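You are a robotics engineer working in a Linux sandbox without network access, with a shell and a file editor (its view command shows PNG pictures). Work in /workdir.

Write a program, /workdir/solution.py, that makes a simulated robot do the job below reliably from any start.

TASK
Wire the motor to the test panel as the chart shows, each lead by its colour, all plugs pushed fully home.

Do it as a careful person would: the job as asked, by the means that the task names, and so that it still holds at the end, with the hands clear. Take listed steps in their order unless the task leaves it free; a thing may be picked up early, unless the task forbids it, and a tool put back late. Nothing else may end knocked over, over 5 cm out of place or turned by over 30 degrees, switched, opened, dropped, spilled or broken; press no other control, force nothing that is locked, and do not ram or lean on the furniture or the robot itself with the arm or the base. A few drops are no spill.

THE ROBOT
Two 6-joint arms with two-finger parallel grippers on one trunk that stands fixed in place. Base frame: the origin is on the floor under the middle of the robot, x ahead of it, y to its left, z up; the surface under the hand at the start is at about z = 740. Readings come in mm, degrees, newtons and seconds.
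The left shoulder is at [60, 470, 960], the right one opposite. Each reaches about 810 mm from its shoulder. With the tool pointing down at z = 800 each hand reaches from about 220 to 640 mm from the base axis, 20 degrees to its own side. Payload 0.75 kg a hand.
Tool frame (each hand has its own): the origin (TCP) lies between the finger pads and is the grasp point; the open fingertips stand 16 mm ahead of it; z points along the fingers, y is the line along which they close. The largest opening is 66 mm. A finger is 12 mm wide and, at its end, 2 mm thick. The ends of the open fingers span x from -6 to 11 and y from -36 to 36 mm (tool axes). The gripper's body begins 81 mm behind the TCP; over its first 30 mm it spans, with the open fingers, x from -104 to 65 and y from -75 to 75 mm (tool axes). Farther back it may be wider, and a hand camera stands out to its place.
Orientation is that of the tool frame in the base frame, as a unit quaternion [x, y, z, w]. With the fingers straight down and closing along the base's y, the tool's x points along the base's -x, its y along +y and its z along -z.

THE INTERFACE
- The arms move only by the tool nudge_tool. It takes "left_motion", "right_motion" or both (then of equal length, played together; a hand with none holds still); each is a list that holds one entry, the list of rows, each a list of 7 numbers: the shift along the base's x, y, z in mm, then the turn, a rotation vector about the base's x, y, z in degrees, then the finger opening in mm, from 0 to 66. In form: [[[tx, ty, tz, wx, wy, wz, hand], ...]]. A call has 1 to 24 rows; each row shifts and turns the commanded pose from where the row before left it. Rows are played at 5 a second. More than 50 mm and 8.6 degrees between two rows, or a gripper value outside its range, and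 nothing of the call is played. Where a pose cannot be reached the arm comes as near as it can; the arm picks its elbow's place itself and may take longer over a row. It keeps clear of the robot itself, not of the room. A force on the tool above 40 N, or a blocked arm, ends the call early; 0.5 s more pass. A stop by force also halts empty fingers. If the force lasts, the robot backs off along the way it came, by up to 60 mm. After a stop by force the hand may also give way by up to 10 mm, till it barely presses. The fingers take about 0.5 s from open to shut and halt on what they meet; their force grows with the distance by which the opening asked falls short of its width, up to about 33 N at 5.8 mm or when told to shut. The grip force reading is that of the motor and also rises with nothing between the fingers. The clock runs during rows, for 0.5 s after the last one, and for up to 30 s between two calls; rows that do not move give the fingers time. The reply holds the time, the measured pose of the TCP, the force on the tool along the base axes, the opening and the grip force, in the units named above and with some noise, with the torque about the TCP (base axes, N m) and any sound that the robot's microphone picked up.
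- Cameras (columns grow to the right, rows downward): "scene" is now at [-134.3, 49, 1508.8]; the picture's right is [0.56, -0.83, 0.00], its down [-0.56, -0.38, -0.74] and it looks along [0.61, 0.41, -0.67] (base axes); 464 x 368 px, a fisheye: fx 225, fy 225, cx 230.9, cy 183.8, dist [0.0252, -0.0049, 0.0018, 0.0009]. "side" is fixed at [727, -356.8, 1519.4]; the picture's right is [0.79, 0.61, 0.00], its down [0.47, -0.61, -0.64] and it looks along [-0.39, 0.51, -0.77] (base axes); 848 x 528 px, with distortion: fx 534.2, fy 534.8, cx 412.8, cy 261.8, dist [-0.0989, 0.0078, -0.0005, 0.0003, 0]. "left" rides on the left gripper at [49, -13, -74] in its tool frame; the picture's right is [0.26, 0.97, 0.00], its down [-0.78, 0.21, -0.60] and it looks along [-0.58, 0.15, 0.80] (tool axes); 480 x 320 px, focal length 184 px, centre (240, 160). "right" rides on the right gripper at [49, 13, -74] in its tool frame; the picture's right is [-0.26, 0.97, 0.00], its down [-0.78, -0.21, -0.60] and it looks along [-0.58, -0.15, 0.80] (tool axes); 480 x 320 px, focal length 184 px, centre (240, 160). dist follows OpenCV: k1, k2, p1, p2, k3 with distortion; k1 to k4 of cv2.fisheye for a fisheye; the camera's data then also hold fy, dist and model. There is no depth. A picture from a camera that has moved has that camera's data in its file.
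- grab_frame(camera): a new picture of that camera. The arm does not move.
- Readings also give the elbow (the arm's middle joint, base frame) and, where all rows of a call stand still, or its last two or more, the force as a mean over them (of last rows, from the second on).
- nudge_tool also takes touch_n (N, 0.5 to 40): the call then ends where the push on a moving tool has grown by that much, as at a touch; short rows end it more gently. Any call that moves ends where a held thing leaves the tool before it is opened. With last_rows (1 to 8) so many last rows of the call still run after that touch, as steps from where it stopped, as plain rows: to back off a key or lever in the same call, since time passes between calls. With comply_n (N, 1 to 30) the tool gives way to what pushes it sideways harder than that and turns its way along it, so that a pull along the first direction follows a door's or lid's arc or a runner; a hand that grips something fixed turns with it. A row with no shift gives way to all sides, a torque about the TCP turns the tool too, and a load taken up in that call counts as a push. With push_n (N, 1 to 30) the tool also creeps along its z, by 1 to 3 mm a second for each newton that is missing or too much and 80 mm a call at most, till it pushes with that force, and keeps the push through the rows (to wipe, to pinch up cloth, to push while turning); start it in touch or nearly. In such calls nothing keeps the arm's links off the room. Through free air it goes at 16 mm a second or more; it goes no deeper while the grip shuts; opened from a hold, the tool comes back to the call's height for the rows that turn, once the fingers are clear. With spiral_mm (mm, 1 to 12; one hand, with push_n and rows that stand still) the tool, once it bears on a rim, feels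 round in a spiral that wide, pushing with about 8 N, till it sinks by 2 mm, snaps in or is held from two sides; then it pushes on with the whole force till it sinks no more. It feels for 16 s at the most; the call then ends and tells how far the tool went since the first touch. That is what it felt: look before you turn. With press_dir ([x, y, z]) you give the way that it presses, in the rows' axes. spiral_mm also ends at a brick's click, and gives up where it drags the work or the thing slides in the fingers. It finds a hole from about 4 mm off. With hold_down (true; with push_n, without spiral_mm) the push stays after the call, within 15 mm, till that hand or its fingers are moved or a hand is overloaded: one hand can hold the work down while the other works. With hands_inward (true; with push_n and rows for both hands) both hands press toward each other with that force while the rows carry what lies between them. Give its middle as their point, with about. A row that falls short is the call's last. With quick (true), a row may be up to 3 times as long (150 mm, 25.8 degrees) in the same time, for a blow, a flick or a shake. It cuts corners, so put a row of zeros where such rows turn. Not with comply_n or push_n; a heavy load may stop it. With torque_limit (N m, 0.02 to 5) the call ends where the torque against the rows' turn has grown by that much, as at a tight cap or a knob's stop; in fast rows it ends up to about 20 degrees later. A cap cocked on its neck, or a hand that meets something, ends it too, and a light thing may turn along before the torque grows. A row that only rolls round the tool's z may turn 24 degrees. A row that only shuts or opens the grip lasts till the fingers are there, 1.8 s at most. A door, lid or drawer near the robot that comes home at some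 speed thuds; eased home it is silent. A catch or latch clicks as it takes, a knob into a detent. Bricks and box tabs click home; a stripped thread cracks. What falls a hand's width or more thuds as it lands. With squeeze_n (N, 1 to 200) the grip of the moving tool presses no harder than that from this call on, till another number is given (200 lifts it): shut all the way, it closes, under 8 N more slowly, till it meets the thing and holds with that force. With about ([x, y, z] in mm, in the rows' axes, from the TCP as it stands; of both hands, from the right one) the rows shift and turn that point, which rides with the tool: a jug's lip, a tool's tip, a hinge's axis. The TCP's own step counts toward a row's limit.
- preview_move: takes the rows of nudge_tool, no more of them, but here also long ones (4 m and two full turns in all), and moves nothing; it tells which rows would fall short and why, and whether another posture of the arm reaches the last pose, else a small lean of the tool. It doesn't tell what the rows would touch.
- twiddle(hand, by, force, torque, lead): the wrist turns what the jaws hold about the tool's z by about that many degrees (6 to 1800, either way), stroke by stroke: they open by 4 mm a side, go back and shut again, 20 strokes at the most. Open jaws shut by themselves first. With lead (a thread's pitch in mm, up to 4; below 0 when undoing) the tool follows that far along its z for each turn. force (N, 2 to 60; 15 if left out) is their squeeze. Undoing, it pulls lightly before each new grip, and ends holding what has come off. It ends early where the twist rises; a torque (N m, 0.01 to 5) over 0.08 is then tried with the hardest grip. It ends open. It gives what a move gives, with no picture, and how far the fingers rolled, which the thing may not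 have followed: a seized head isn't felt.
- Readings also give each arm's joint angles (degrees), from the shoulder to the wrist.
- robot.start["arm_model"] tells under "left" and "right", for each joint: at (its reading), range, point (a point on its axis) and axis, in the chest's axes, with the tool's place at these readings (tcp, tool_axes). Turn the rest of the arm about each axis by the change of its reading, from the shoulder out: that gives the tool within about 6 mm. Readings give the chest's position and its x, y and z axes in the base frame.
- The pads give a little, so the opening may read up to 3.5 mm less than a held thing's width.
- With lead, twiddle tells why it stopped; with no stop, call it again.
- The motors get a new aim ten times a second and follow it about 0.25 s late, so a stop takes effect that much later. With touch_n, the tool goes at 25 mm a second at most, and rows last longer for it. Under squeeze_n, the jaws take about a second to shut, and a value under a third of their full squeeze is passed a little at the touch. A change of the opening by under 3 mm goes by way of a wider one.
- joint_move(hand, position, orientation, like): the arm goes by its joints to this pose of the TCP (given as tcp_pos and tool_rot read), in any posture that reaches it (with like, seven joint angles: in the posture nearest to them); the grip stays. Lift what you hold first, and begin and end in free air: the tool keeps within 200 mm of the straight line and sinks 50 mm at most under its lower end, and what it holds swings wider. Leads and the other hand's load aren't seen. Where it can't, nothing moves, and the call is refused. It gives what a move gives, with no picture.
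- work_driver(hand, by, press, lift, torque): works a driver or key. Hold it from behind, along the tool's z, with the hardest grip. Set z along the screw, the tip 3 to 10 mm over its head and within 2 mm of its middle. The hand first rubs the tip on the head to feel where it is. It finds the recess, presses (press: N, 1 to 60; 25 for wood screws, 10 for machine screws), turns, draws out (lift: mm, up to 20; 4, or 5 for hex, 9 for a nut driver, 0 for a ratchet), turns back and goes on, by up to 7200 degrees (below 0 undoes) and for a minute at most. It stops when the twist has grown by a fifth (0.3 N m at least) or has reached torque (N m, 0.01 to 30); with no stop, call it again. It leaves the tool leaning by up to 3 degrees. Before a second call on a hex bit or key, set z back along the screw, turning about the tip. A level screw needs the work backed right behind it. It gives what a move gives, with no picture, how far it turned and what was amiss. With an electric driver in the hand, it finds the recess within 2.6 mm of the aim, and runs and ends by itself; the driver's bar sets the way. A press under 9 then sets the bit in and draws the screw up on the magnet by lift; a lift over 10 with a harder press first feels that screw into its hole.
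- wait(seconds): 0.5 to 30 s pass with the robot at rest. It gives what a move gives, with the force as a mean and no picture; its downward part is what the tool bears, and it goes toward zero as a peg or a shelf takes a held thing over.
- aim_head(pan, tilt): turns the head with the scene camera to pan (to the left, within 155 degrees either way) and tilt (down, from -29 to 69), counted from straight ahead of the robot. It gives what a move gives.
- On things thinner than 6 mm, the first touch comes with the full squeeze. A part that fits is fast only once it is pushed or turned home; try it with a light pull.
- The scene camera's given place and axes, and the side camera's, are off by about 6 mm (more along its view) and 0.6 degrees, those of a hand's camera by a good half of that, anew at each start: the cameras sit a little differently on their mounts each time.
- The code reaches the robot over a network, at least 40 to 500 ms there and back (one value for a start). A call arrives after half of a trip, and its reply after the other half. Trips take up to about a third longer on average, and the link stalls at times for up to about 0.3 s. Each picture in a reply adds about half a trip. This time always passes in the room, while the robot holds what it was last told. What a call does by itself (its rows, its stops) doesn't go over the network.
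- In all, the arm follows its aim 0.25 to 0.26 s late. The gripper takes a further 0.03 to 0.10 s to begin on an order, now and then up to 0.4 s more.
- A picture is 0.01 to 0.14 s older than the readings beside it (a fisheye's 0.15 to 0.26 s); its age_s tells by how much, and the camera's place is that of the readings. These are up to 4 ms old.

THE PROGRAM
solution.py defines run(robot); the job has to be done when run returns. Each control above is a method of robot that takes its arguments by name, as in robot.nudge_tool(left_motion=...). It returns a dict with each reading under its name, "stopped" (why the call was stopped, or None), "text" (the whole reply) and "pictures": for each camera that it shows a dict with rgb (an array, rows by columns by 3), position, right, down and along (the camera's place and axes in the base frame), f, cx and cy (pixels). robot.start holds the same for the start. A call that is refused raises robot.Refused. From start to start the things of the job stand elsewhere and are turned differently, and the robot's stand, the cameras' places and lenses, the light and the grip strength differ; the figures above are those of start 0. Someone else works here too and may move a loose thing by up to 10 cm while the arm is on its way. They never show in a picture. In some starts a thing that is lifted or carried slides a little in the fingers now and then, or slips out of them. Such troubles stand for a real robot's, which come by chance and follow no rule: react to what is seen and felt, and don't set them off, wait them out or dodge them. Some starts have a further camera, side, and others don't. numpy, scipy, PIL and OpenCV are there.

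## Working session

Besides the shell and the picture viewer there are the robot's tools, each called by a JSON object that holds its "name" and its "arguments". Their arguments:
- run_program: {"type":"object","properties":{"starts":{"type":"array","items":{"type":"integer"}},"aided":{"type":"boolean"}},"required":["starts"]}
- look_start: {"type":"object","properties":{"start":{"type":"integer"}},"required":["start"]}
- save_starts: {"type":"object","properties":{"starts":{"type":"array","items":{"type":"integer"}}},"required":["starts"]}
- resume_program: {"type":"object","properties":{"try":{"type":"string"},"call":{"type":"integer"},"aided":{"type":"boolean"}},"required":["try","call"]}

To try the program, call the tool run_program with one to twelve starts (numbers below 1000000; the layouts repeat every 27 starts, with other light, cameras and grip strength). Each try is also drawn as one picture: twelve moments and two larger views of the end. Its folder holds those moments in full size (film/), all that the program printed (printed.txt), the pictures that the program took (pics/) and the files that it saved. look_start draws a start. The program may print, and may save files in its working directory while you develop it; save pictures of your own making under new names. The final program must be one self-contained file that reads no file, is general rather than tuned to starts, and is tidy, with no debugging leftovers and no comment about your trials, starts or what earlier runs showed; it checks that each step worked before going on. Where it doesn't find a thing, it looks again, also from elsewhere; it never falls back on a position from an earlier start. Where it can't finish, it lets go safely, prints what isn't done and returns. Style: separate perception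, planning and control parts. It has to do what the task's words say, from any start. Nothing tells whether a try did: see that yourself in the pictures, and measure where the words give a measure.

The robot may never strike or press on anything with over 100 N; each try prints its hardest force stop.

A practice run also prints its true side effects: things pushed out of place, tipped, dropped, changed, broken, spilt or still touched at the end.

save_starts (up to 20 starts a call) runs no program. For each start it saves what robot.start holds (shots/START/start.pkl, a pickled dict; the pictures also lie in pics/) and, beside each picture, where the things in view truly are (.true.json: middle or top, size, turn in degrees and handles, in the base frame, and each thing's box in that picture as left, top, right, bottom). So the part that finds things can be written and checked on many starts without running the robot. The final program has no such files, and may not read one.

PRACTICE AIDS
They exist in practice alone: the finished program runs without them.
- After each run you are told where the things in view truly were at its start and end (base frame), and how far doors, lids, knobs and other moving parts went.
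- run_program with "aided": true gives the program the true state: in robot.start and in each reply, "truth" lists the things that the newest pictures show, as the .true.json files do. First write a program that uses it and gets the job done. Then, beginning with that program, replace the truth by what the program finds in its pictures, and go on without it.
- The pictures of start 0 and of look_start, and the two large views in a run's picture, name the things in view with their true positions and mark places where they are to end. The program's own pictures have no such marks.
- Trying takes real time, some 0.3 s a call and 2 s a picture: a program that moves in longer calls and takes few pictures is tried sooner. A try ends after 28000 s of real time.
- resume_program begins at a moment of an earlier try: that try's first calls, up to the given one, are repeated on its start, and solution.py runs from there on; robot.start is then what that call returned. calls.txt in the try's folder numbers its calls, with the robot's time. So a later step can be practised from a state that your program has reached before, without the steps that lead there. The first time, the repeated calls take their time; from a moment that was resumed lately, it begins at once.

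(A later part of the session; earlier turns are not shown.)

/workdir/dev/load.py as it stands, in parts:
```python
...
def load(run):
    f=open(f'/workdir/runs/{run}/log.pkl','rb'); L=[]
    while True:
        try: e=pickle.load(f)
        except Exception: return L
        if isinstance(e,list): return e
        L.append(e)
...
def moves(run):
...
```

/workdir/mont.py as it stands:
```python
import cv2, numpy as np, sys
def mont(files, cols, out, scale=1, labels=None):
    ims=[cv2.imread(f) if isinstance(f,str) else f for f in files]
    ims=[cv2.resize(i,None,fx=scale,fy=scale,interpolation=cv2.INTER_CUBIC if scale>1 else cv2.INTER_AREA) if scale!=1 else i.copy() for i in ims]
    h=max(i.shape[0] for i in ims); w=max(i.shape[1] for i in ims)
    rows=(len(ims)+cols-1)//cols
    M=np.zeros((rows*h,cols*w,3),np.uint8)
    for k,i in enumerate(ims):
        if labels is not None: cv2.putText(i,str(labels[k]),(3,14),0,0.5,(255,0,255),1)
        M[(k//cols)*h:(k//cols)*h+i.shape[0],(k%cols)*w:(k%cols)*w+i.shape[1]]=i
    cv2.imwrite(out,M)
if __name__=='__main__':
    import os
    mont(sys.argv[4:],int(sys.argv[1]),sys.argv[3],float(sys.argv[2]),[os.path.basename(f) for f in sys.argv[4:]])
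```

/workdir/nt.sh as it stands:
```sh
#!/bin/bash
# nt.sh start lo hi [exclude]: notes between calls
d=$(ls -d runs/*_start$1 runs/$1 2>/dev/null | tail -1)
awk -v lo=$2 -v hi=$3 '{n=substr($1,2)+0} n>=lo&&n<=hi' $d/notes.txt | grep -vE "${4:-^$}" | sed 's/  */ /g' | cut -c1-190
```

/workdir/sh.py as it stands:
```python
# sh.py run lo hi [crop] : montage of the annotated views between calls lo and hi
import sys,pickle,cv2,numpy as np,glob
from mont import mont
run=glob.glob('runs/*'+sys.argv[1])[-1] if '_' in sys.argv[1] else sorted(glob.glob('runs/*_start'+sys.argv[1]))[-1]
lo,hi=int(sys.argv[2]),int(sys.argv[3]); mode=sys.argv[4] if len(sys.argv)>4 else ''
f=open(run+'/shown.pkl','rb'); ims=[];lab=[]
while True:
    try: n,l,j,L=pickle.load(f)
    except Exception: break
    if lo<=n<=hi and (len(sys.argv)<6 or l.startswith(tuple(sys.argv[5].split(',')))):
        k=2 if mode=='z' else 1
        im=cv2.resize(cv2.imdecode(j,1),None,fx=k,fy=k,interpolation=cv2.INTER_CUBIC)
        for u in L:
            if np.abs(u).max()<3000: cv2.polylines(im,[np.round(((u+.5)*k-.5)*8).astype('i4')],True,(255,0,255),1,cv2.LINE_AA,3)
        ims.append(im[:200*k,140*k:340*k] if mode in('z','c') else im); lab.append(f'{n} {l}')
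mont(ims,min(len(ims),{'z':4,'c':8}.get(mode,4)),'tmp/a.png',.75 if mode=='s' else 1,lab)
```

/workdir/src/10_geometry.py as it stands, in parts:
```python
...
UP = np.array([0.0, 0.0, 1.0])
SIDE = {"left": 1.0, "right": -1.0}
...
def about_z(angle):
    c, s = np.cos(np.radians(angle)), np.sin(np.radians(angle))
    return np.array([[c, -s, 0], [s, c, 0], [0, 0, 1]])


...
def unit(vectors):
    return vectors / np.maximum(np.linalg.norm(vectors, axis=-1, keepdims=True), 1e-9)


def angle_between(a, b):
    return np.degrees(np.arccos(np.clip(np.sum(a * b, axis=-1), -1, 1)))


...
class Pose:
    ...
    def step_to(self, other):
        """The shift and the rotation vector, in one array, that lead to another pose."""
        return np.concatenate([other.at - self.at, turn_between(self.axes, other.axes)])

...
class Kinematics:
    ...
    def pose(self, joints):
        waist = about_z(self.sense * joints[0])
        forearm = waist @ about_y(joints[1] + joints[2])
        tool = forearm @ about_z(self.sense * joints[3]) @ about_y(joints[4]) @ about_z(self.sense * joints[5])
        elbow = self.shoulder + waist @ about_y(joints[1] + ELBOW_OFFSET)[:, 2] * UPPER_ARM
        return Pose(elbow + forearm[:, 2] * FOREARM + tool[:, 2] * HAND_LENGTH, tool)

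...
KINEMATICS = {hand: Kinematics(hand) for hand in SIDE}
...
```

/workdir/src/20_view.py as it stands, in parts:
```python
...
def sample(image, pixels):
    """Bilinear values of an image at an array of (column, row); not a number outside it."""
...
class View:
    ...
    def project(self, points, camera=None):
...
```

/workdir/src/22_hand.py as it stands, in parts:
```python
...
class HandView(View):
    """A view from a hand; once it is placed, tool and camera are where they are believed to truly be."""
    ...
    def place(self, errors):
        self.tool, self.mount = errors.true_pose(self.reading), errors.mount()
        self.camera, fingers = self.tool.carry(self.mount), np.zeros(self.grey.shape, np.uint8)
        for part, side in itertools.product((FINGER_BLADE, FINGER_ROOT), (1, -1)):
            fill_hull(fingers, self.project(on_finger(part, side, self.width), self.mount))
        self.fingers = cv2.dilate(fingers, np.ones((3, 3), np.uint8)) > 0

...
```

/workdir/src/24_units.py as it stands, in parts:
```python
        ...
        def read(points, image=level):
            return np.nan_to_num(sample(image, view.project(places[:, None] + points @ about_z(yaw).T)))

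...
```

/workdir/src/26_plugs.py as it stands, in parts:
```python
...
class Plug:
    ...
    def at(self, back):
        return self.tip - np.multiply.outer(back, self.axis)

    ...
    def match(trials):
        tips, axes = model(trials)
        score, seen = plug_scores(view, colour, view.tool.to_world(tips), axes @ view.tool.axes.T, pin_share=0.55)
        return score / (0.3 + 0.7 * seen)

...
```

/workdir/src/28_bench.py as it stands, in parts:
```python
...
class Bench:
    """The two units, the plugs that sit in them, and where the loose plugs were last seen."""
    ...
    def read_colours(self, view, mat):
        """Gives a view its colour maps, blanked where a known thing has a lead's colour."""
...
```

```bash
cd /workdir && cat > dev/t18.py <<'E'
exec(open('/workdir/dev/load.py').read())
L=load('012_start4')
for i in (108,109,112):
    n,k,r=L[i]; print(i,n,[t for t in r['truth'] if t['name']=='green plug'])
print(L[112][2]['text'][:1500])
E
python3 dev/t18.py; ./nt.sh 012_start4 100 142
```

```text
108 nudge_tool [{'name': 'green plug', 'centre': [494.0, -204.0, 765.0], 'size': [12.0, 12.0, 56.0], 'yaw': -167.0, 'tilt': 29, 'foot_top_z': [736.0, 793.0]}, {'name': 'green plug', 'centre': [551.0, -226.0, 834.0], 'size': [12.0, 12.0, 56.0], 'yaw': -153.0, 'tilt': 2, 'foot_top_z': [806.0, 862.0]}]
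109 nudge_tool [{'name': 'green plug', 'centre': [495.0, -203.0, 764.0], 'size': [12.0, 12.0, 56.0], 'yaw': -168.0, 'tilt': 32, 'foot_top_z': [736.0, 792.0]}, {'name': 'green plug', 'centre': [553.0, -225.0, 826.0], 'size': [12.0, 12.0, 56.0], 'yaw': -153.0, 'tilt': 2, 'foot_top_z': [798.0, 854.0]}]
112 nudge_tool [{'name': 'green plug', 'centre': [497.0, -202.0, 763.0], 'size': [12.0, 12.0, 56.0], 'yaw': -169.0, 'tilt': 37, 'foot_top_z': [735.0, 790.0]}, {'name': 'green plug', 'centre': [556.0, -223.0, 813.0], 'size': [12.0, 12.0, 56.0], 'yaw': -153.0, 'tilt': 2, 'foot_top_z': [785.0, 841.0]}]
clock: 183.2
left_tcp_pos: [335.7, 517.2, 1009.1]
left_tool_rot: [-0.011, 1.0, 0.0, 0.014]
left_force: [1.7, 0.1, 0.5]
left_wrist_torque: [0.02, -0.01, 0.03]
left_width: 21.6
left_grasp_force: 0.1
left_joint angles: [-9.9, -15.1, 0.0, 115.9, 0.2, 77.7, -8.7]
left_elbow: [39.9, 467.1, 1265.0]
right_tcp_pos: [556.4, -235.8, 834.4]
right_tool_rot: [-0.088, 0.854, 0.051, 0.51]
right_force: [-4.4, -2.5, 8.6]
right_wrist_torque: [-0.02, 0.22, 0.01]
right_width: 10.7
right_grasp_force: 30.8
right_joint angles: [31.5, 33.1, 0.0, 113.2, -144.8, 31.2, 158.5]
right_elbow: [241.8, -358.0, 1178.9]
right joints allow a turn about the tool's z of: [10.0, -330.0]
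chest position: [-0.2, -0.0, 960.1]
chest axes: [[1.0, 0.0, 0.0002], [0.0, 1.0, 0.0], [-0.0002, 0.0, 1.0]]
head pan, tilt: [3.0, 52.0]
[100 164s] arrive [-0.4 -1.3 -1.1 0.1 0.1 -0. ]
[101 164s] fit motor True 54/74 [-1.7 0.1 -0.6 0. 0. -0.3] [0.6 0.7]
[101 164s] green [ 492.6 -246.6 746. ] hd -100 dip -0 sc 0.78 cr 0.00 true [ 490. -250. 746.] tilt 90 err [ 1.9 -0.5 0. ]
[101 164s] pick (56, 12, 12) moved 0.2 twist 0.5
[102 166s] trim was [ 3.5 1.8 -2.1] now [-0. -1.5 0.4] False
[103 167s] feel 18.6 of 19.6: behind 1.0 [-7.7 -6.6 3.9]
[104 168s] feel 21.1 of 19.6: behind 3.4 [-11.4 -7.4 7.4]
[104 168s] down [-0.7 -1.6 -2.1] F [-11.4 -7.4 7.4]
[105 169s] shut 10.7 F [-6. -4.4 4.6] middle [ 6.3 1.8 14.9]
[107 171s] hold w 10.7 tip [32.7 1. 31.2] slant 58.9->58.7 along -1.0 across 0.3 sc 0.86 true [ 483. -256. 764.] tilt 91 err [3.5 1.6 3.1]
[107 171s] insert ROTOR IN -163.84286122537168
[109 179s] arrive [ 0.2 2.6 -1.9 -0.2 0.6 -1.2]
[110 179s] fit motor True 75/120 [-0.1 -0.3 -0.4 0.2 -0. -0.3] [0.7 0.6 0.7 0.7]
[110 179s] hold w 10.7 tip [32.9 -0.7 31.2] slant 58.7->58.8 along 0.1 across -0.1 sc 0.50 true [ 553. -225. 826.] tilt 2 err [ 1. 0.1 -0.2]
[110 179s] miss [ -0.4 -0.8 -13.8] tilt 1.7
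[111 182s] push told 5 depth -0.2 side [2.5 2.5] F [-6.6 -3.8 6.5] []
[112 183s] push told 10 depth 0.0 side [3.8 3.1] F [-4.4 -2.5 8.6] []
[112 183s] PUSHED right green ROTOR IN False hd -164 side [-4.5 -1.9 -0. ] across 9.6 place 28.9 F [-4.4 -2.5 8.6]
[113 183s] fit motor True 78/135 [-0.3 -0.4 -0.6 0.2 -0. -0.2] [0.4 0.6 0.7 0.7]
[113 183s] sounded [ 0.6 0.1 -0.2] miss [-3.9 -2.4 0.5]
[113 183s] hold w 10.7 tip [33.5 -0.9 32. ] slant 58.8->59.3 along 0.9 across 0.4 sc 0.51 true [ 556. -223. 813.] tilt 2 err [ 1.7 -0.1 -1.5]
[116 188s] arrive [-0.1 -0.7 0.6 -0.1 0.3 -0.1]
[117 188s] fit motor True 73/117 [ 0. -0.3 -0.4 0.2 0. -0.2] [0.8 0.7 0.7 0.7]
[117 188s] hold w 10.7 tip [33.3 -0.9 31.9] slant 59.3->59.4 along -0.2 across -0.0 sc 0.51 true [ 552. -228. 829.] tilt 1 err [ 2. 0.2 -1.3]
[117 188s] miss [ 0.5 1.8 -15.7] tilt 0.4
[118 190s] trim was [ 0.5 1.8 -8.7] now [-0. -1.5 -0.5] False
[119 192s] trim was [-0. -1.5 -0.5] now [-1.1 0.3 -0.7] True
[120 193s] trim was [-1.1 0.3 -0.7] now [-0.7 -0.7 0.9] False
[121 195s] push told 5 depth 1.2 side [1.3 0.8] F [-7.6 -3.6 6.8] []
[122 196s] push told 10 depth 1.4 side [3.1 1.6] F [-5.4 -2.9 10.3] []
[123 198s] push told 15 depth 1.5 side [4.9 2. ] F [-4.1 -3.1 10.8] []
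[123 198s] PUSHED right green ROTOR IN False hd -164 side [-5.2 -0.5 -1.5] across 10.5 place 29.6 F [-4.1 -3.1 10.8]
[124 198s] fit motor True 76/134 [-0.3 -0.3 -0.7 0.1 0.1 -0.1] [0.5 0.6 0.7 0.7]
[124 198s] sounded [ 1. 0.2 -0.4] miss [-7.6 -2.6 0.5]
[124 198s] hold w 10.7 tip [30.9 -0.5 34.6] slant 59.4->59.4 along -0.7 across 3.6 sc 0.52 true [ 555. -226. 812.] tilt 5 err [ 6.5 2.7 -0.5]
[127 203s] arrive [-0.1 0. -0. 0.3 -0.2 0. ]
[128 203s] fit motor True 78/124 [-0.1 -0.2 -0.5 0.1 0.1 -0.1] [0.7 0.7 0.7 0.7]
[128 203s] hold w 10.7 tip [30.6 -0.4 34.5] slant 59.4->59.4 along -0.3 across 0.0 sc 0.52 true [ 548. -229. 828.] tilt 7 err [ 6.4 2.7 -0.6]
[128 203s] miss [ -0.1 0.2 -15.4] tilt 0.7
[129 206s] push told 5 depth -0.1 side [3. 1.6] F [-7.5 -4.5 8.8] []
[130 207s] push told 10 depth 0.2 side [4.8 2.2] F [-4.2 -2.9 10.7] []
[130 207s] PUSHED right green ROTOR IN False hd -164 side [-5.2 -0.8 -0.2] across 14.1 place 28.5 F [-4.2 -2.9 10.7]
[131 207s] fit motor True 81/137 [-0.1 -0.3 -0.4 0.1 0. -0.1] [0.6 0.7 0.7 0.7]
[131 207s] sounded [ 1.3 0.2 -0.4] miss [-5.9 -1.3 0.5]
[131 207s] hold w 10.7 tip [30.4 -0.8 35.9] slant 59.4->59.5 along 0.5 across 1.3 sc 0.53 true [ 551. -228. 812.] tilt 10 err [ 8.5 3.3 -0.5]
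[134 212s] arrive [ 0.5 1. -0.4 -0.1 -0.1 -0.2]
[135 212s] fit motor True 76/125 [-0. -0.3 -0.4 0.1 0.1 -0.1] [0.7 0.7 0.6 0.7]
[135 212s] hold w 10.7 tip [29.9 -0.6 35.6] slant 59.5->59.5 along -0.6 across 0.0 sc 0.54 true [ 546. -228. 828.] tilt 12 err [ 8.8 3.1 -0.8]
[135 212s] miss [ -0.4 -0.8 -15.2] tilt 0.5
[136 214s] trim was [-0.4 -0.8 -8.2] now [ 0.5 -1. -1.5] False
[137 216s] trim was [ 0.5 -1. -1.5] now [-0.7 1.5 0.6] True
[138 217s] trim was [-0.7 1.5 0. ] now [-0.5 -0.1 0.4] False
[139 219s] push told 5 depth 0.6 side [1.3 0.3] F [-6.3 -4.4 7.2] []
[140 220s] push told 10 depth 0.6 side [3. 0.7] F [-4.5 -3.7 8.9] []
[140 220s] PUSHED right green ROTOR IN False hd -164 side [-3.1 0.2 -0.6] across 15.5 place 28.5 F [-4.5 -3.7 8.9]
[141 220s] fit motor True 82/140 [-0.2 -0.2 -0.4 0.1 -0. -0.1] [0.6 0.7 0.7 0.7]
[141 220s] sounded [ 0.2 0. -0.1] miss [-2.8 -0.6 0.5]
[141 220s] hold w 10.7 tip [29.9 -0.5 35.8] slant 59.5->59.6 along 0.1 across 0.1 sc 0.52 true [ 548. -228. 812.] tilt 13 err [ 9.2 3. -0.5]
```

```bash
cd /workdir && python3 sh.py 012_start2 30 270 z hold && cat dev/t12.py mont.py
```

```text
exec(open('/workdir/dev/load.py').read())
run=sys.argv[1]; lo,hi=int(sys.argv[2]),int(sys.argv[3])
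for m in moves(run):
    if lo<=m['i']<=hi: print(m['i'],m['h'][0],len(m['Q'])-1,'last',np.sign(m['Q'][-1]-m['Q'][-2]).astype(int),'tot',(m['Q'][-1]-m['Q'][0])[:3],'lag',m['Q'][-1]-m['qi'], 'q-qi',(m['q']-m['qi']).round(1))
print(m['r']['left_tool_rot'],m['r']['left_tcp_pos'],m['r']['left_joint angles'])
import cv2, numpy as np, sys
def mont(files, cols, out, scale=1, labels=None):
    ims=[cv2.imread(f) if isinstance(f,str) else f for f in files]
    ims=[cv2.resize(i,None,fx=scale,fy=scale,interpolation=cv2.INTER_CUBIC if scale>1 else cv2.INTER_AREA) if scale!=1 else i.copy() for i in ims]
    h=max(i.shape[0] for i in ims); w=max(i.shape[1] for i in ims)
    rows=(len(ims)+cols-1)//cols
    M=np.zeros((rows*h,cols*w,3),np.uint8)
    for k,i in enumerate(ims):
        if labels is not None: cv2.putText(i,str(labels[k]),(3,14),0,0.5,(255,0,255),1)
        M[(k//cols)*h:(k//cols)*h+i.shape[0],(k%cols)*w:(k%cols)*w+i.shape[1]]=i
    cv2.imwrite(out,M)
if __name__=='__main__':
    import os
    mont(sys.argv[4:],int(sys.argv[1]),sys.argv[3],float(sys.argv[2]),[os.path.basename(f) for f in sys.argv[4:]])
```

View /workdir/tmp/a.png

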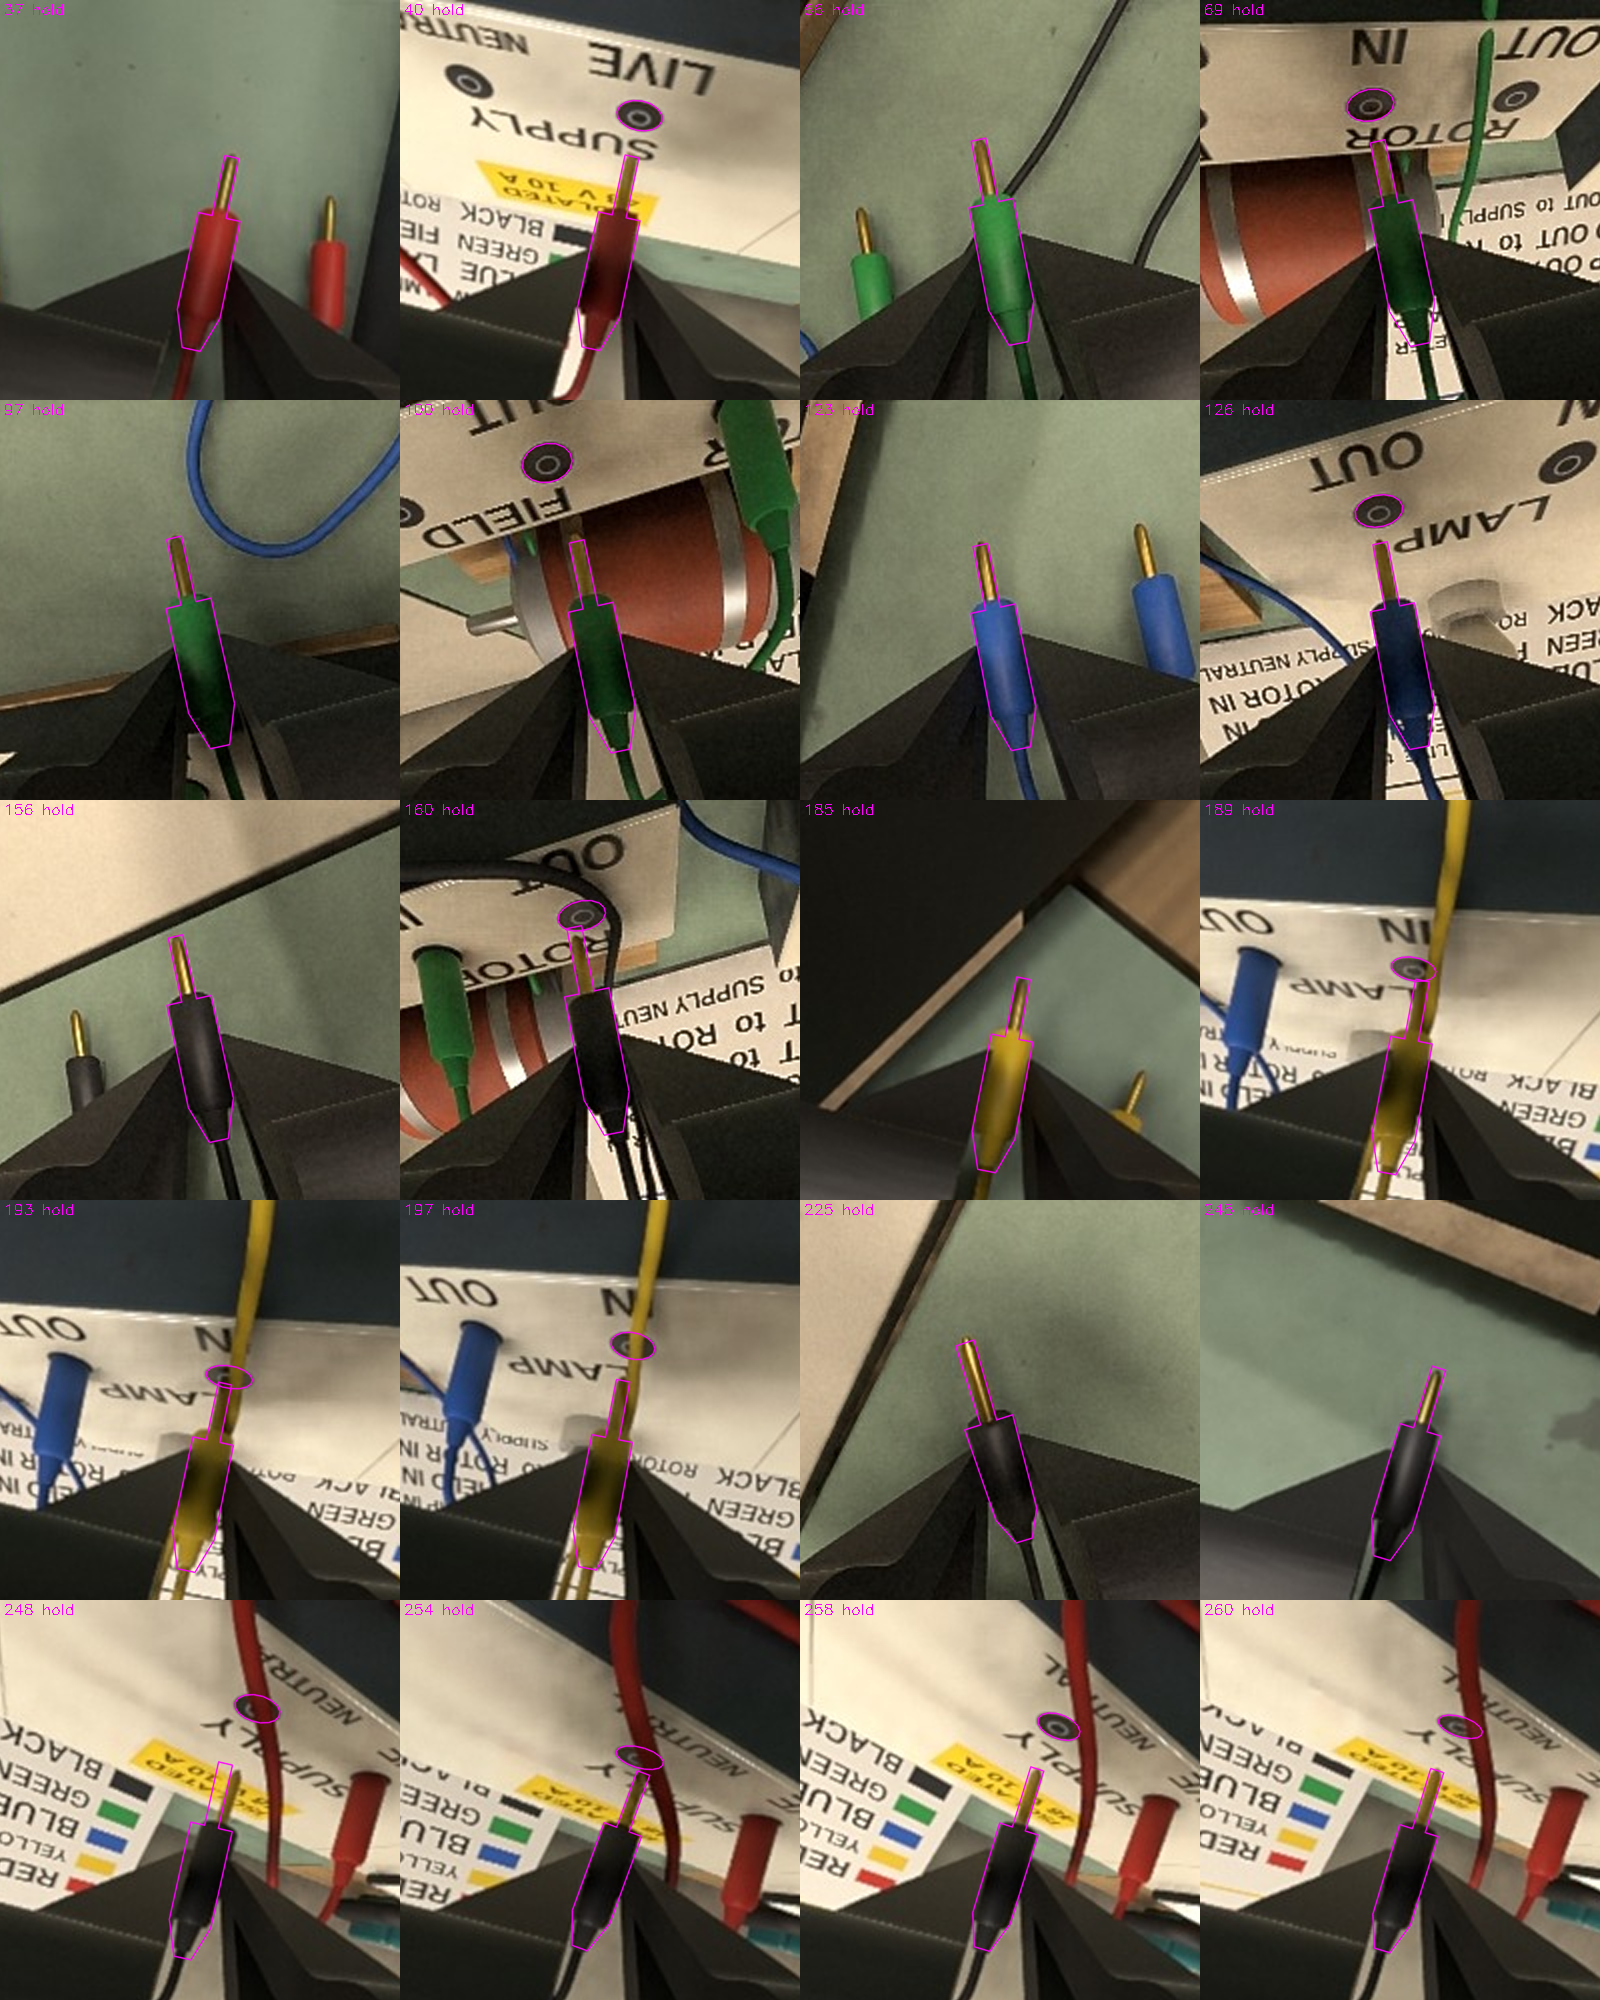

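```bash
cd /workdir && cat > dev/t19.py <<'E'
exec(open('/workdir/dev/load.py').read())
def jac(h,q):
    K=KINEMATICS[h]; p=K.pose(q)
    J=np.array([p.step_to(K.pose(q+d))*100 for d in np.eye(6)/100]).T  # per degree: mm, deg
    J[:3]*=1e-3*180/np.pi
    return J
for run in sys.argv[1:]:
  M=moves(run)
  for h in SIDE:
    X=[];Y=[]
    prev=None
    for m in M:
        if m['h']!=h: continue
        r=m['r']; w=np.r_[r[h+'_force'],r[h+'_wrist_torque']]
        tau=-jac(h,m['qi']).T@w; lag=m['Q'][-1]-m['qi']
        if prev is not None and not r['stopped'] and np.abs(m['qi']-prev[2]).max()<10 and np.abs(lag-prev[1]).max()<6:
            X.append(lag-prev[1]);Y.append(tau-prev[0])
        prev=None if r['stopped'] else (tau,lag,m['qi'])
    X=np.array(X);Y=np.array(Y)
    k=(X*Y).sum(0)/(X*X).sum(0)
    print(run,h,len(X),'k Nm/deg',k,'res',(Y-k*X).std(0),'sd',Y.std(0))
E
python3 dev/t19.py 012_start2 012_start4 012_start5
```

```text
012_start2 left 88 k Nm/deg [1.58 1.7  2.93 0.24 2.33 0.04] res [0.78 1.11 1.02 0.31 1.23 0.06] sd [0.81 2.19 1.58 0.33 1.46 0.06]
012_start2 right 143 k Nm/deg [0.82 1.54 3.16 0.2  1.61 0.02] res [0.63 1.07 1.05 0.32 0.97 0.05] sd [0.64 1.7  1.58 0.33 1.13 0.05]
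012_start4 left 38 k Nm/deg [0.03 1.6  2.88 0.23 1.9  0.01] res [0.47 1.29 1.12 0.26 0.94 0.05] sd [0.47 1.84 1.64 0.26 1.09 0.05]
012_start4 right 322 k Nm/deg [0.32 1.85 2.85 0.09 0.94 0.01] res [0.71 1.24 0.99 0.32 0.95 0.05] sd [0.71 2.45 1.46 0.32 0.99 0.05]
012_start5 left 212 k Nm/deg [1.46 2.06 2.91 0.16 2.03 0.04] res [0.69 1.1  0.92 0.36 1.   0.06] sd [0.73 2.46 1.37 0.37 1.24 0.06]
012_start5 right 147 k Nm/deg [1.79 1.6  2.06 0.14 0.99 0.03] res [0.8  1.02 0.99 0.28 1.13 0.05] sd [0.85 2.14 1.27 0.29 1.18 0.05]
```

```bash
cd /workdir && cat > dev/t20.py <<'E'
exec(open('/workdir/dev/load.py').read())
def jac(h,q):
    K=KINEMATICS[h]; p=K.pose(q)
    J=np.array([p.step_to(K.pose(q+d))*100 for d in np.eye(6)/100]).T
    J[:3]*=1e-3*180/np.pi
    return J
run=sys.argv[1]
M=moves(run)
for lo,hi in zip(map(int,sys.argv[2::2]),map(int,sys.argv[3::2])):
  q0=None
  for m in M:
    if lo<=m['i']<=hi:
        h=m['h'];r=m['r']; w=np.r_[r[h+'_force'],r[h+'_wrist_torque']]
        if q0 is None: print('q',m['qi']);q0=m['qi'];p0=m['pose']
        print(m['i'],'dcmd',m['Q'][-1]-m['Q'][0],'dq',m['qi']-q0,'dp',p0.step_to(m['pose'])[:3].round(1),'F',w[:3],'tau',(-jac(h,m['qi']).T@w).round(1)); q0=m['qi'];p0=m['pose']
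E
python3 dev/t20.py 012_start1 78 87 368 378 | sed 's/  */ /g'; python3 dev/t20.py 012_start4 109 112 | sed 's/  */ /g'
```

```text
q [ 45.89 25.66 126.88 -103.39 50.07 145.31]
78 dcmd [ 0.17 4.48 -0.58 -3.04 0.93 4.5 ] dq [0. 0. 0. 0. 0. 0.] dp [0. 0. 0.] F [-3.6 4.2 3.6] tau [ 0.9 0.8 -1.2 -0.6 -0.6 -0.1]
80 dcmd [ 0.23 0.63 -0.36 -0. 0. -0. ] dq [ 0.16 0.5 -0.01 -0.64 -0.01 0.67] dp [-0.5 -1.8 -2.8] F [-3.5 4.3 4.3] tau [ 1. 1. -1.1 -0.5 -0.7 -0. ]
81 dcmd [ 0. 2.24 -0.28 -1.61 0.48 2.49] dq [ 0.13 2.17 -0.31 -1.54 0.64 2.34] dp [ 0. -0.9 -11. ] F [-5.7 3.8 5.8] tau [ 0.4 1.4 -1.3 -0.6 -0.8 -0. ]
82 dcmd [ 0.02 0.89 -0.06 -0.65 0.23 1.04] dq [ 0.06 0.73 -0.34 -0.22 0.56 0.47] dp [ 1. -0.2 -2.2] F [-7.2 6.3 9.5] tau [ 1.1 2.5 -1.6 -0.7 -1.5 0.1]
83 dcmd [ 0.06 0.85 0.05 -0.66 0.27 1.12] dq [-0.05 0.8 0.07 -1.03 0.25 1.41] dp [-0.1 0.2 -4.3] F [-6.7 5. 9.7] tau [ 0.7 2.8 -1.1 -0.6 -1.4 -0. ]
84 dcmd [ 0.01 0.92 -0.13 -0.61 0.23 0.98] dq [ 0.06 0.41 -0.12 -0.42 0.57 0.65] dp [ 0.7 -0.2 -0.5] F [-9.3 5.7 15.6] tau [ 0.5 4.8 -0.8 -0.5 -2.3 0.1]
85 dcmd [ 0.1 0.83 0.14 -0.65 0.32 1.17] dq [ 0.03 0.46 0.01 -0.76 0.69 1.05] dp [ 0.7 0.1 -0.6] F [-10.2 7.8 19.5] tau [ 1.1 6. -0.8 -0.5 -3.2 0.2]
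86 dcmd [ 0.1 0.84 0.11 -0.63 0.33 1.15] dq [ 0.02 0.5 -0.07 -0.58 0.73 1.1 ] dp [ 0.8 0.3 -0.7] F [-10.2 8.3 23.5] tau [ 1.3 7.7 -0.1 -0.3 -4. 0.2]
87 dcmd [-0.27 -2.82 0.31 -0.23 1.24 -0.43] dq [ 0.07 0. 0.01 0.17 0.08 -0.11] dp [-0.4 0.1 0. ] F [-3.7 -0.4 1.2] tau [-0.9 0.1 -0.6 -0.1 0.1 0.1]
q [ 16.35 8.47 139.78 -110.94 31.36 136.87]
368 dcmd [ 0.15 -1.75 -0.27 3.18 -0.6 -3.39] dq [0. 0. 0. 0. 0. 0.] dp [0. 0. 0.] F [1.8 0.6 3.4] tau [ 0.2 1.4 1.5 0.2 -0.4 -0. ]
370 dcmd [ 0.07 5.42 -1.61 0.06 -0.01 -0.07] dq [ 0.15 5.39 -1.47 0.27 0.04 -0.62] dp [ -0.4 -0.6 -29.3] F [0.2 1.4 4. ] tau [ 0.4 1.5 0.9 0.2 -0.6 0. ]
371 dcmd [-0.04 0.63 -0.63 0.02 -0.01 -0.02] dq [-0.16 0.59 -0.61 -1.04 0.12 1.05] dp [ 4.3 -0.5 -0.2] F [ 2.6 -0.1 3.9] tau [-0. 1.8 2. 0.3 -0.5 -0.1]
372 dcmd [-0. 2.99 -0.08 -3.97 1.28 4.75] dq [-0.05 2.46 0.08 -4.45 1.71 4.99] dp [ 1.5 1.2 -9.8] F [2. 1.9 8.3] tau [ 0.8 3.3 2.5 0.4 -1.4 0. ]
373 dcmd [ 0.08 0.97 0.22 -1.45 0.6 1.84] dq [-0.05 0.82 -0.04 -1.04 0.49 1.29] dp [ 0.3 0.7 -3.5] F [ 1.2 2.3 10.8] tau [ 0.8 4.2 2.8 0.4 -1.7 0. ]
374 dcmd [ 0.03 1.06 0.02 -1.31 0.55 1.63] dq [-0.04 0.68 0.01 -1.63 0.54 1.68] dp [ 1. -0.1 -2.3] F [ 3. 1.6 13.1] tau [ 0.7 5.4 4.1 0.6 -2.1 -0. ]
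375 dcmd [ 0.05 1.04 0.09 -1.29 0.6 1.64] dq [ 0.21 0.66 0.06 -1.08 0.56 1.47] dp [ 0. -1.1 -2.7] F [-1.2 1.2 17.4] tau [ 0.5 6.5 3.4 0.5 -2.3 0. ]
376 dcmd [ 0.04 1.06 0.04 -1.22 0.61 1.56] dq [ 0.08 0.42 -0.03 -1.06 0.8 1.32] dp [ 1.5 -0.1 -0.1] F [-5. 2. 23.8] tau [ 0.7 8.3 3.2 0.4 -3. 0.1]
377 dcmd [ 0.1 1.01 0.2 -1.24 0.7 1.66] dq [ 0.01 0.66 0.03 -1.65 1.08 2.09] dp [ 1.6 0.3 -0.9] F [-3.4 2.4 27.3] tau [ 0.9 9.9 4.5 0.6 -3.8 0.1]
378 dcmd [-0.39 -3.47 -0.7 -0.14 1.05 -0.81] dq [ 0.02 -0.12 0.05 0.39 0.38 -0.86] dp [-0.1 1.3 1.3] F [-2.7 -0.2 4.8] tau [-0.2 1.4 0. 0. -0.4 0.1]
q [ 31.41 30.27 113.64 -141.34 28.16 154.56]
109 dcmd [ 0.16 3.93 -0.43 -4.36 2.35 4.82] dq [0. 0. 0. 0. 0. 0.] dp [0. 0. 0.] F [-5. -4.3 3.8] tau [ 0.9 1.2 -1.1 -0.3 -0.2 -0. ]
111 dcmd [-0. 2.93 -0.29 -3.12 2.07 3.52] dq [ 0.07 2.44 -0.4 -2.66 2.26 3.06] dp [ 1.6 1.1 -12.9] F [-6.6 -3.8 6.5] tau [ 0.3 2.4 -0.7 -0.2 -0.3 -0. ]
112 dcmd [ 0.03 0.61 0.33 -0.94 0.76 1.11] dq [ 0.04 0.36 0. -0.79 0.93 0.9 ] dp [ 0.8 0.4 -0.3] F [-4.4 -2.5 8.6] tau [ 0.2 3.9 0.9 0. -0.9 -0. ]
```

```bash
cd /workdir && cat > dev/t21.py <<'E'
exec(open('/workdir/dev/load.py').read())
import re
for run in sys.argv[1:]:
    L=load(run); N=open(f'/workdir/runs/{run}/notes.txt').read().splitlines()
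    ev=[];seq=[];fresh=False
    for l in N:
        if not l.startswith('['): continue
        n=int(l[1:].split()[0])
        if '] insert' in l: fresh=True
        if 'push told' in l: seq.append((n,float(re.search(r'depth (\S+)',l).group(1))))
        if ' miss [' in l and 'tilt' in l: seq=[];hov=n
        m=re.search(r'PUSHED (\w+) (\w+) (\w+ \w+) (\w+) hd (\S+)',l)
        if m: ev.append((n,m.groups(),seq,hov,fresh)); seq=[];fresh=False
    def tp(n,g):
        r=L[n][2]; T=[t for t in r['truth'] if t['name']==g[1]+' plug']; p=np.array(L[n if g[0]+'_tcp_pos' in r else n-1][2][g[0]+'_tcp_pos'])
        return min(T,key=lambda t:np.linalg.norm(t['centre']-p))
    seat={g[2]:np.array(tp(n+2,g)['centre']) for n,g,s,h,f in ev if g[3]=='True'}
    for n,g,s,h,f in ev:
        if s[-1][1]>8 and g[3]=='False':
            R=about_z(float(g[4]))
            print(run[-1],n,g[1],g[2],'fresh' if f else '','tilt',tp(h,g)['tilt'],'|',' '.join('z%.0f t%d %s F%s;'%(tp(i,g)['centre'][2],tp(i,g)['tilt'],((tp(i,g)['centre']-seat.get(g[2],np.nan*UP))@R)[:2].round(),(np.array(L[i][2][g[0]+'_force'])@R).round()) for i,d in s[-3::2]).replace('.',''))
E
python3 dev/t21.py 012_start{0,1,2,3,4,5} | sed 's/  */ /g'
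```

```text
0 121 green ROTOR IN tilt 4 | z801 t1 [nan nan] F[ 0 -1 7]; z800 t3 [nan nan] F[ 2 -0 10];
0 143 green ROTOR IN tilt 3 | z801 t2 [nan nan] F[-1 1 6]; z800 t1 [nan nan] F[ 1 1 10];
0 164 green ROTOR IN tilt 2 | z801 t1 [nan nan] F[-1 1 5]; z799 t1 [nan nan] F[-3 1 8];
0 445 blue LAMP OUT tilt 4 | z802 t5 [2 0] F[2 1 9]; z801 t3 [ 1 -0] F[-2 -2 12];
1 86 red SUPPLY LIVE fresh tilt 4 | z802 t6 [nan nan] F[ 8 -7 16]; z801 t9 [nan nan] F[ 9 -10 24];
1 115 red SUPPLY LIVE tilt 9 | z802 t9 [nan nan] F[ 6 -7 14]; z801 t10 [nan nan] F[ 10 -11 24];
1 270 yellow LAMP IN fresh tilt 1 | z800 t2 [-1 0] F[ 8 -2 12]; z799 t6 [-3 1] F[11 -3 18];
1 377 yellow AMMETER OUT fresh tilt 179 | z813 t177 [nan nan] F[ 1 -2 17]; z813 t175 [nan nan] F[ 2 -3 27];
3 94 red SUPPLY LIVE fresh tilt 6 | z803 t4 [nan nan] F[ 1 -2 5]; z801 t2 [nan nan] F[-1 -1 9];
3 250 blue LAMP OUT tilt 4 | z802 t3 [ 1 -0] F[ 1 -0 9]; z800 t2 [ 1 -0] F[-1 -2 12];
3 318 black ROTOR OUT tilt 3 | z801 t3 [-11 -3] F[ 9 5 10]; z797 t2 [-11 -3] F[-1 -0 9];
3 381 black ROTOR OUT fresh tilt 3 | z800 t3 [-1 -0] F[ 8 6 12]; z800 t4 [-2 -0] F[ 9 5 16];
3 504 yellow LAMP IN fresh tilt 178 | z818 t179 [nan nan] F[-2 -3 6]; z815 t180 [nan nan] F[-2 -4 9];
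3 525 yellow LAMP IN tilt 134 | z813 t135 [nan nan] F[6 4 4]; z806 t135 [nan nan] F[7 4 5];
4 173 green ROTOR IN fresh tilt 2 | z800 t4 [-1 0] F[ 8 -3 14]; z799 t5 [-1 0] F[ 8 -3 19];
4 232 green FIELD OUT tilt 11 | z802 t7 [ 3 -0] F[ 3 -3 9]; z800 t3 [ 1 -0] F[ 2 -2 15];
4 349 green FIELD OUT fresh tilt 5 | z802 t4 [-1 -0] F[ 5 -2 9]; z801 t6 [-2 0] F[10 -3 16];
4 420 green FIELD OUT fresh tilt 2 | z802 t6 [-2 1] F[ 4 -0 11]; z802 t8 [-4 1] F[ 5 -1 16];
4 481 blue LAMP OUT fresh tilt 4 | z802 t3 [-1 -0] F[-2 -3 6]; z800 t3 [-1 -0] F[ 2 -1 12];
5 63 red AMMETER IN tilt 7 | z802 t8 [-3 0] F[14 -4 20]; z801 t9 [-4 0] F[14 -5 22];
5 80 red AMMETER IN tilt 4 | z802 t2 [1 0] F[ 9 -3 14]; z802 t1 [-0 1] F[14 -4 26];
5 354 black ROTOR OUT tilt 6 | z804 t9 [-4 1] F[ 3 5 10]; z803 t12 [-5 1] F[ 5 6 17];
5 558 black SUPPLY NEUTRAL tilt 7 | z802 t7 [ 3 -0] F[ 0 -2 12]; z800 t5 [ 2 -0] F[ 0 -4 18];
```

```bash
cd /workdir && cat >> dev/load.py <<'E'

def states(run,labels=None,L=None):
    """shown views, placed as the program had them"""
    L=L or load(run); f=open(f'/workdir/runs/{run}/state.pkl','rb')
    while True:
        try: s=pickle.load(f)
        except Exception: return
        if labels and not s['label'].startswith(tuple(labels)): continue
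        r=L[s['n']][2]; v=HandView(r['pictures'][s['hand']],s['hand'],s['width'])
        class E:
            true_pose=staticmethod(lambda r:Pose(*s['tool'])); mount=staticmethod(lambda:Pose(*s['mount']))
        v.place(E); v.n=s['n']; v.truth=r.get('truth'); v.label=s['label']; v.run=run; v.mat=s['mat']
        b=Bench()
        for u,p in zip(b.units,s['units']): u.pose=Pose(*p)
        b.seated=s['seated']; v.bench=b; v.plugs=[Plug(*p) for p in s['plugs']]; v.extra=s
        yield v
E
cat > dev/t22.py <<'E'
exec(open('/workdir/dev/load.py').read())
ims=[]
for run,ns in (('012_start2',(66,69,123,126,185,189,225,248)),):
  for v in states(run,['hold']):
    if v.n in ns:
        im=np.clip((v.rgb/255)**.7*255,0,255)[55:185,215:265,::-1].astype('u1')
        ims.append(cv2.resize(im,None,fx=4,fy=4,interpolation=cv2.INTER_CUBIC))
mont(ims,8,'tmp/a.png')
E
python3 dev/t22.py
```

```text
(no output)
```

View /workdir/tmp/a.png

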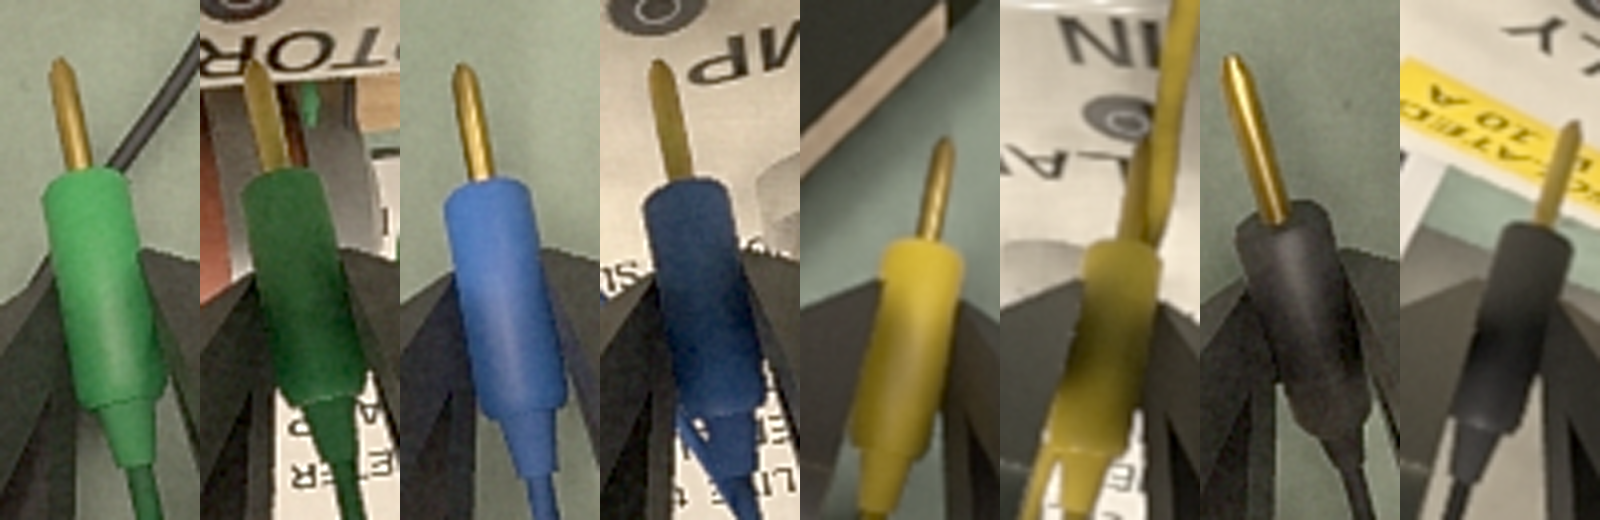

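```bash
cd /workdir && cat > dev/t23.py <<'E'
exec(open('/workdir/dev/load.py').read())
ims=[]
for run in ('012_start2','012_start4','012_start0'):
  for v in states(run,['again3','hold']):
    p=v.plugs[0]
    if p.score>.8 and abs(p.axis[2])<.05:
        sight=unit(p.middle-v.camera.at); sd=unit(np.cross(p.axis,sight))
        s,t=np.meshgrid(np.arange(-4,66,.1),np.arange(-9,9,.1))
        P=p.tip-s[...,None]*p.axis+t[...,None]*sd
        im=np.nan_to_num(sample(cv2.resize(v.rgb,None,fx=3,fy=3,interpolation=cv2.INTER_CUBIC),v.project(P)*3+1)).clip(0,255)[...,::-1].astype('u1').copy()
        for x in (0,3,18,46,56): im[::4,int((x+4)*10)]=(255,0,255)
        for y in (-6,-4,-2,2,4,6): im[int((y+9)*10),::6]=(255,255,255)
        cv2.putText(im,'%s %s %.0f'%(v.n,v.label,angle_between(sight,p.axis)),(0,12),0,.5,(255,0,255))
        ims.append(im)
print(len(ims))
mont(ims[:24:2],2,'tmp/a.png')
E
python3 dev/t23.py
```

```text
33
```

View /workdir/tmp/a.png

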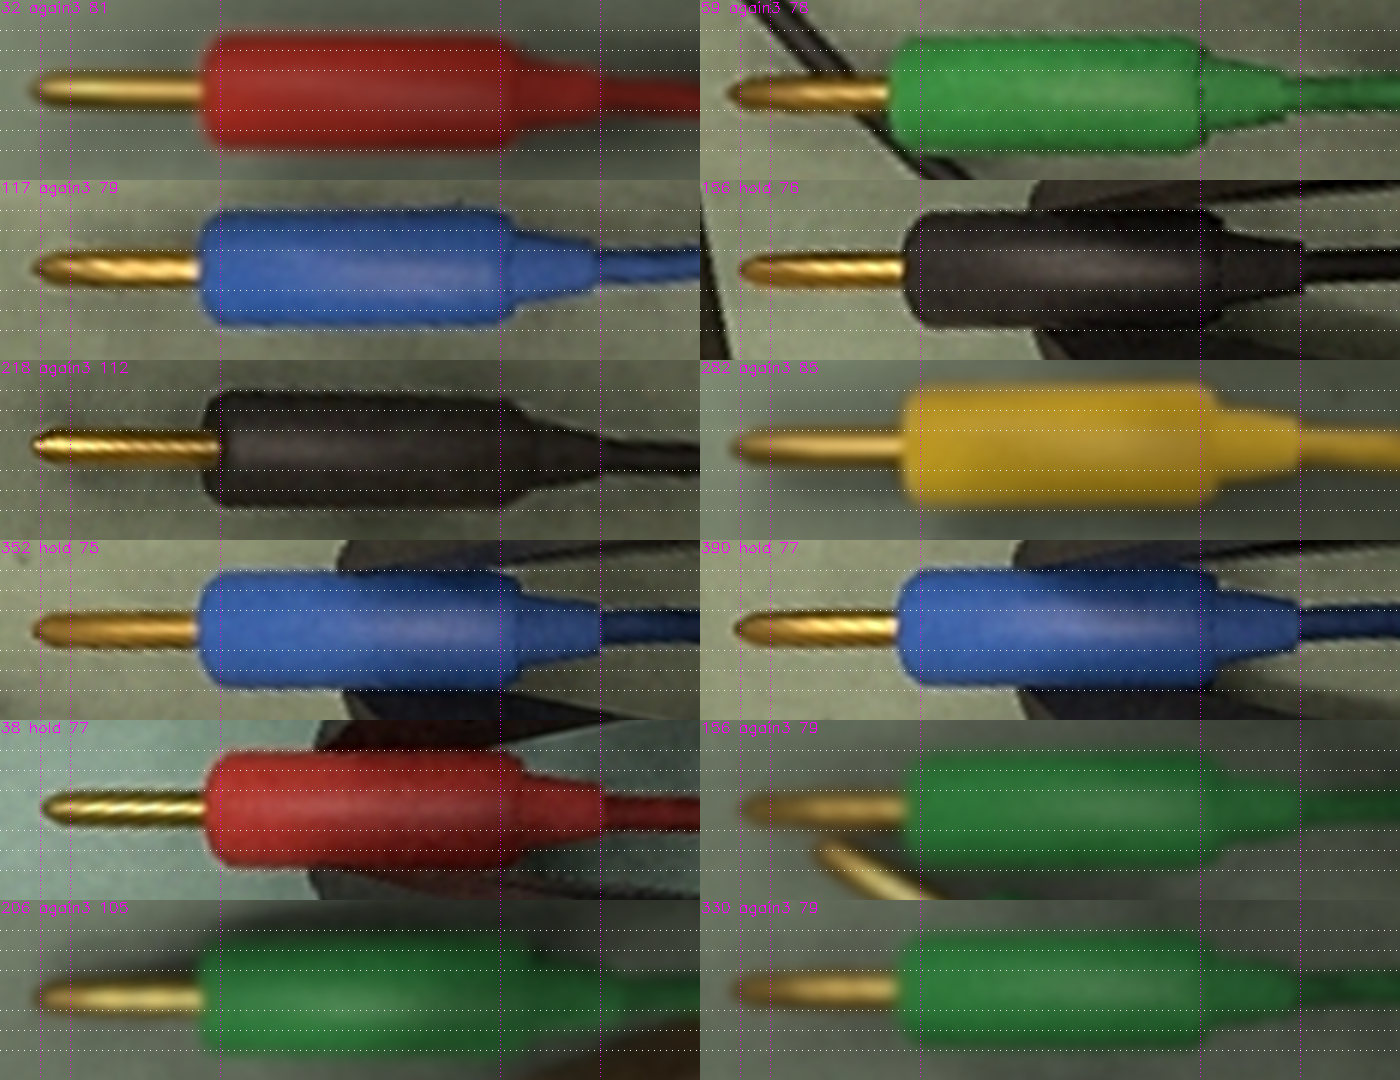

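```bash
cd /workdir && mkdir -p bak/s012 && cp src/* bak/s012/ && cat dev/ed.py && cat > dev/mk.py <<'E'
# mk.py out labels runs...: cache views for offline tests
exec(open('/workdir/dev/load.py').read())
import re
out=open('/workdir/tmp/'+sys.argv[1]+'.pkl','wb'); c=0
for run in sys.argv[3:]:
    L=load(run); col={}; cur=None
    for l in open(f'/workdir/runs/{run}/notes.txt'):
        m=re.match(r'\[(\d+) \d+s\] +(?:PICK )?(red|green|blue|black|yellow) ',l)
        if m: cur=m.group(2)
        m=re.match(r'\[(\d+) ',l)
        if m and not 'PICK' in l: col[int(m.group(1))]=cur
    f=open(f'/workdir/runs/{run}/state.pkl','rb')
    while True:
        try: s=pickle.load(f)
        except Exception: break
        if s['label'].startswith(tuple(sys.argv[2].split(','))):
            r=L[s['n']][2]; s.update(pic=r['pictures'][s['hand']],truth=r.get('truth'),run=run,colour=col.get(s['n'])); pickle.dump(s,out); c+=1
print(c)
E
cat >> dev/load.py <<'E'
def cached(name,keep=lambda s:True):
    f=open(f'/workdir/tmp/{name}.pkl','rb')
    while True:
        try: s=pickle.load(f)
        except Exception: return
        if not keep(s): continue
        v=HandView(s['pic'],s['hand'],s['width'])
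        class E:
            true_pose=staticmethod(lambda r:Pose(*s['tool'])); mount=staticmethod(lambda:Pose(*s['mount']))
        v.place(E); b=Bench()
        for k in ('n','truth','label','run','mat','colour'): setattr(v,k,s[k])
        for u,p in zip(b.units,s['units']): u.pose=Pose(*p)
        b.seated=s['seated']; v.bench=b; v.plugs=[Plug(*p) for p in s['plugs']]; b.read_colours(v,v.mat)
        yield v
def true_of(v,p,colour=None):
    T=[t for t in v.truth if t['name']==(colour or v.colour)+' plug']
    return min(T,key=lambda t:np.linalg.norm(t['centre']-p.at(28.))) if T else None
E
python3 dev/mk.py holds hold,home 012_start{0,1,2,3,4,5}; python3 dev/mk.py looks look,again 012_start{0,1,2,3,4,5}
```

```text
def sub(f,a,b,n=1):
    f='/workdir/'+f; s=open(f).read(); assert s.count(a)>=1,(f,a); open(f,'w').write(s.replace(a,b) if n==0 else s.replace(a,b,n))
def cut(f,a,b,new):
    f='/workdir/'+f; s=open(f).read(); i=s.index(a); j=s.index(b,i) if b else len(s); open(f,'w').write(s[:i]+new+s[j:])
G,V,ED,H,U,P,B,PL,A,T=['src/'+n+'.py' for n in '10_geometry 20_view 21_edges 22_hand 24_units 26_plugs 28_bench 30_planning 40_arm 50_task'.split()]
313
350
```

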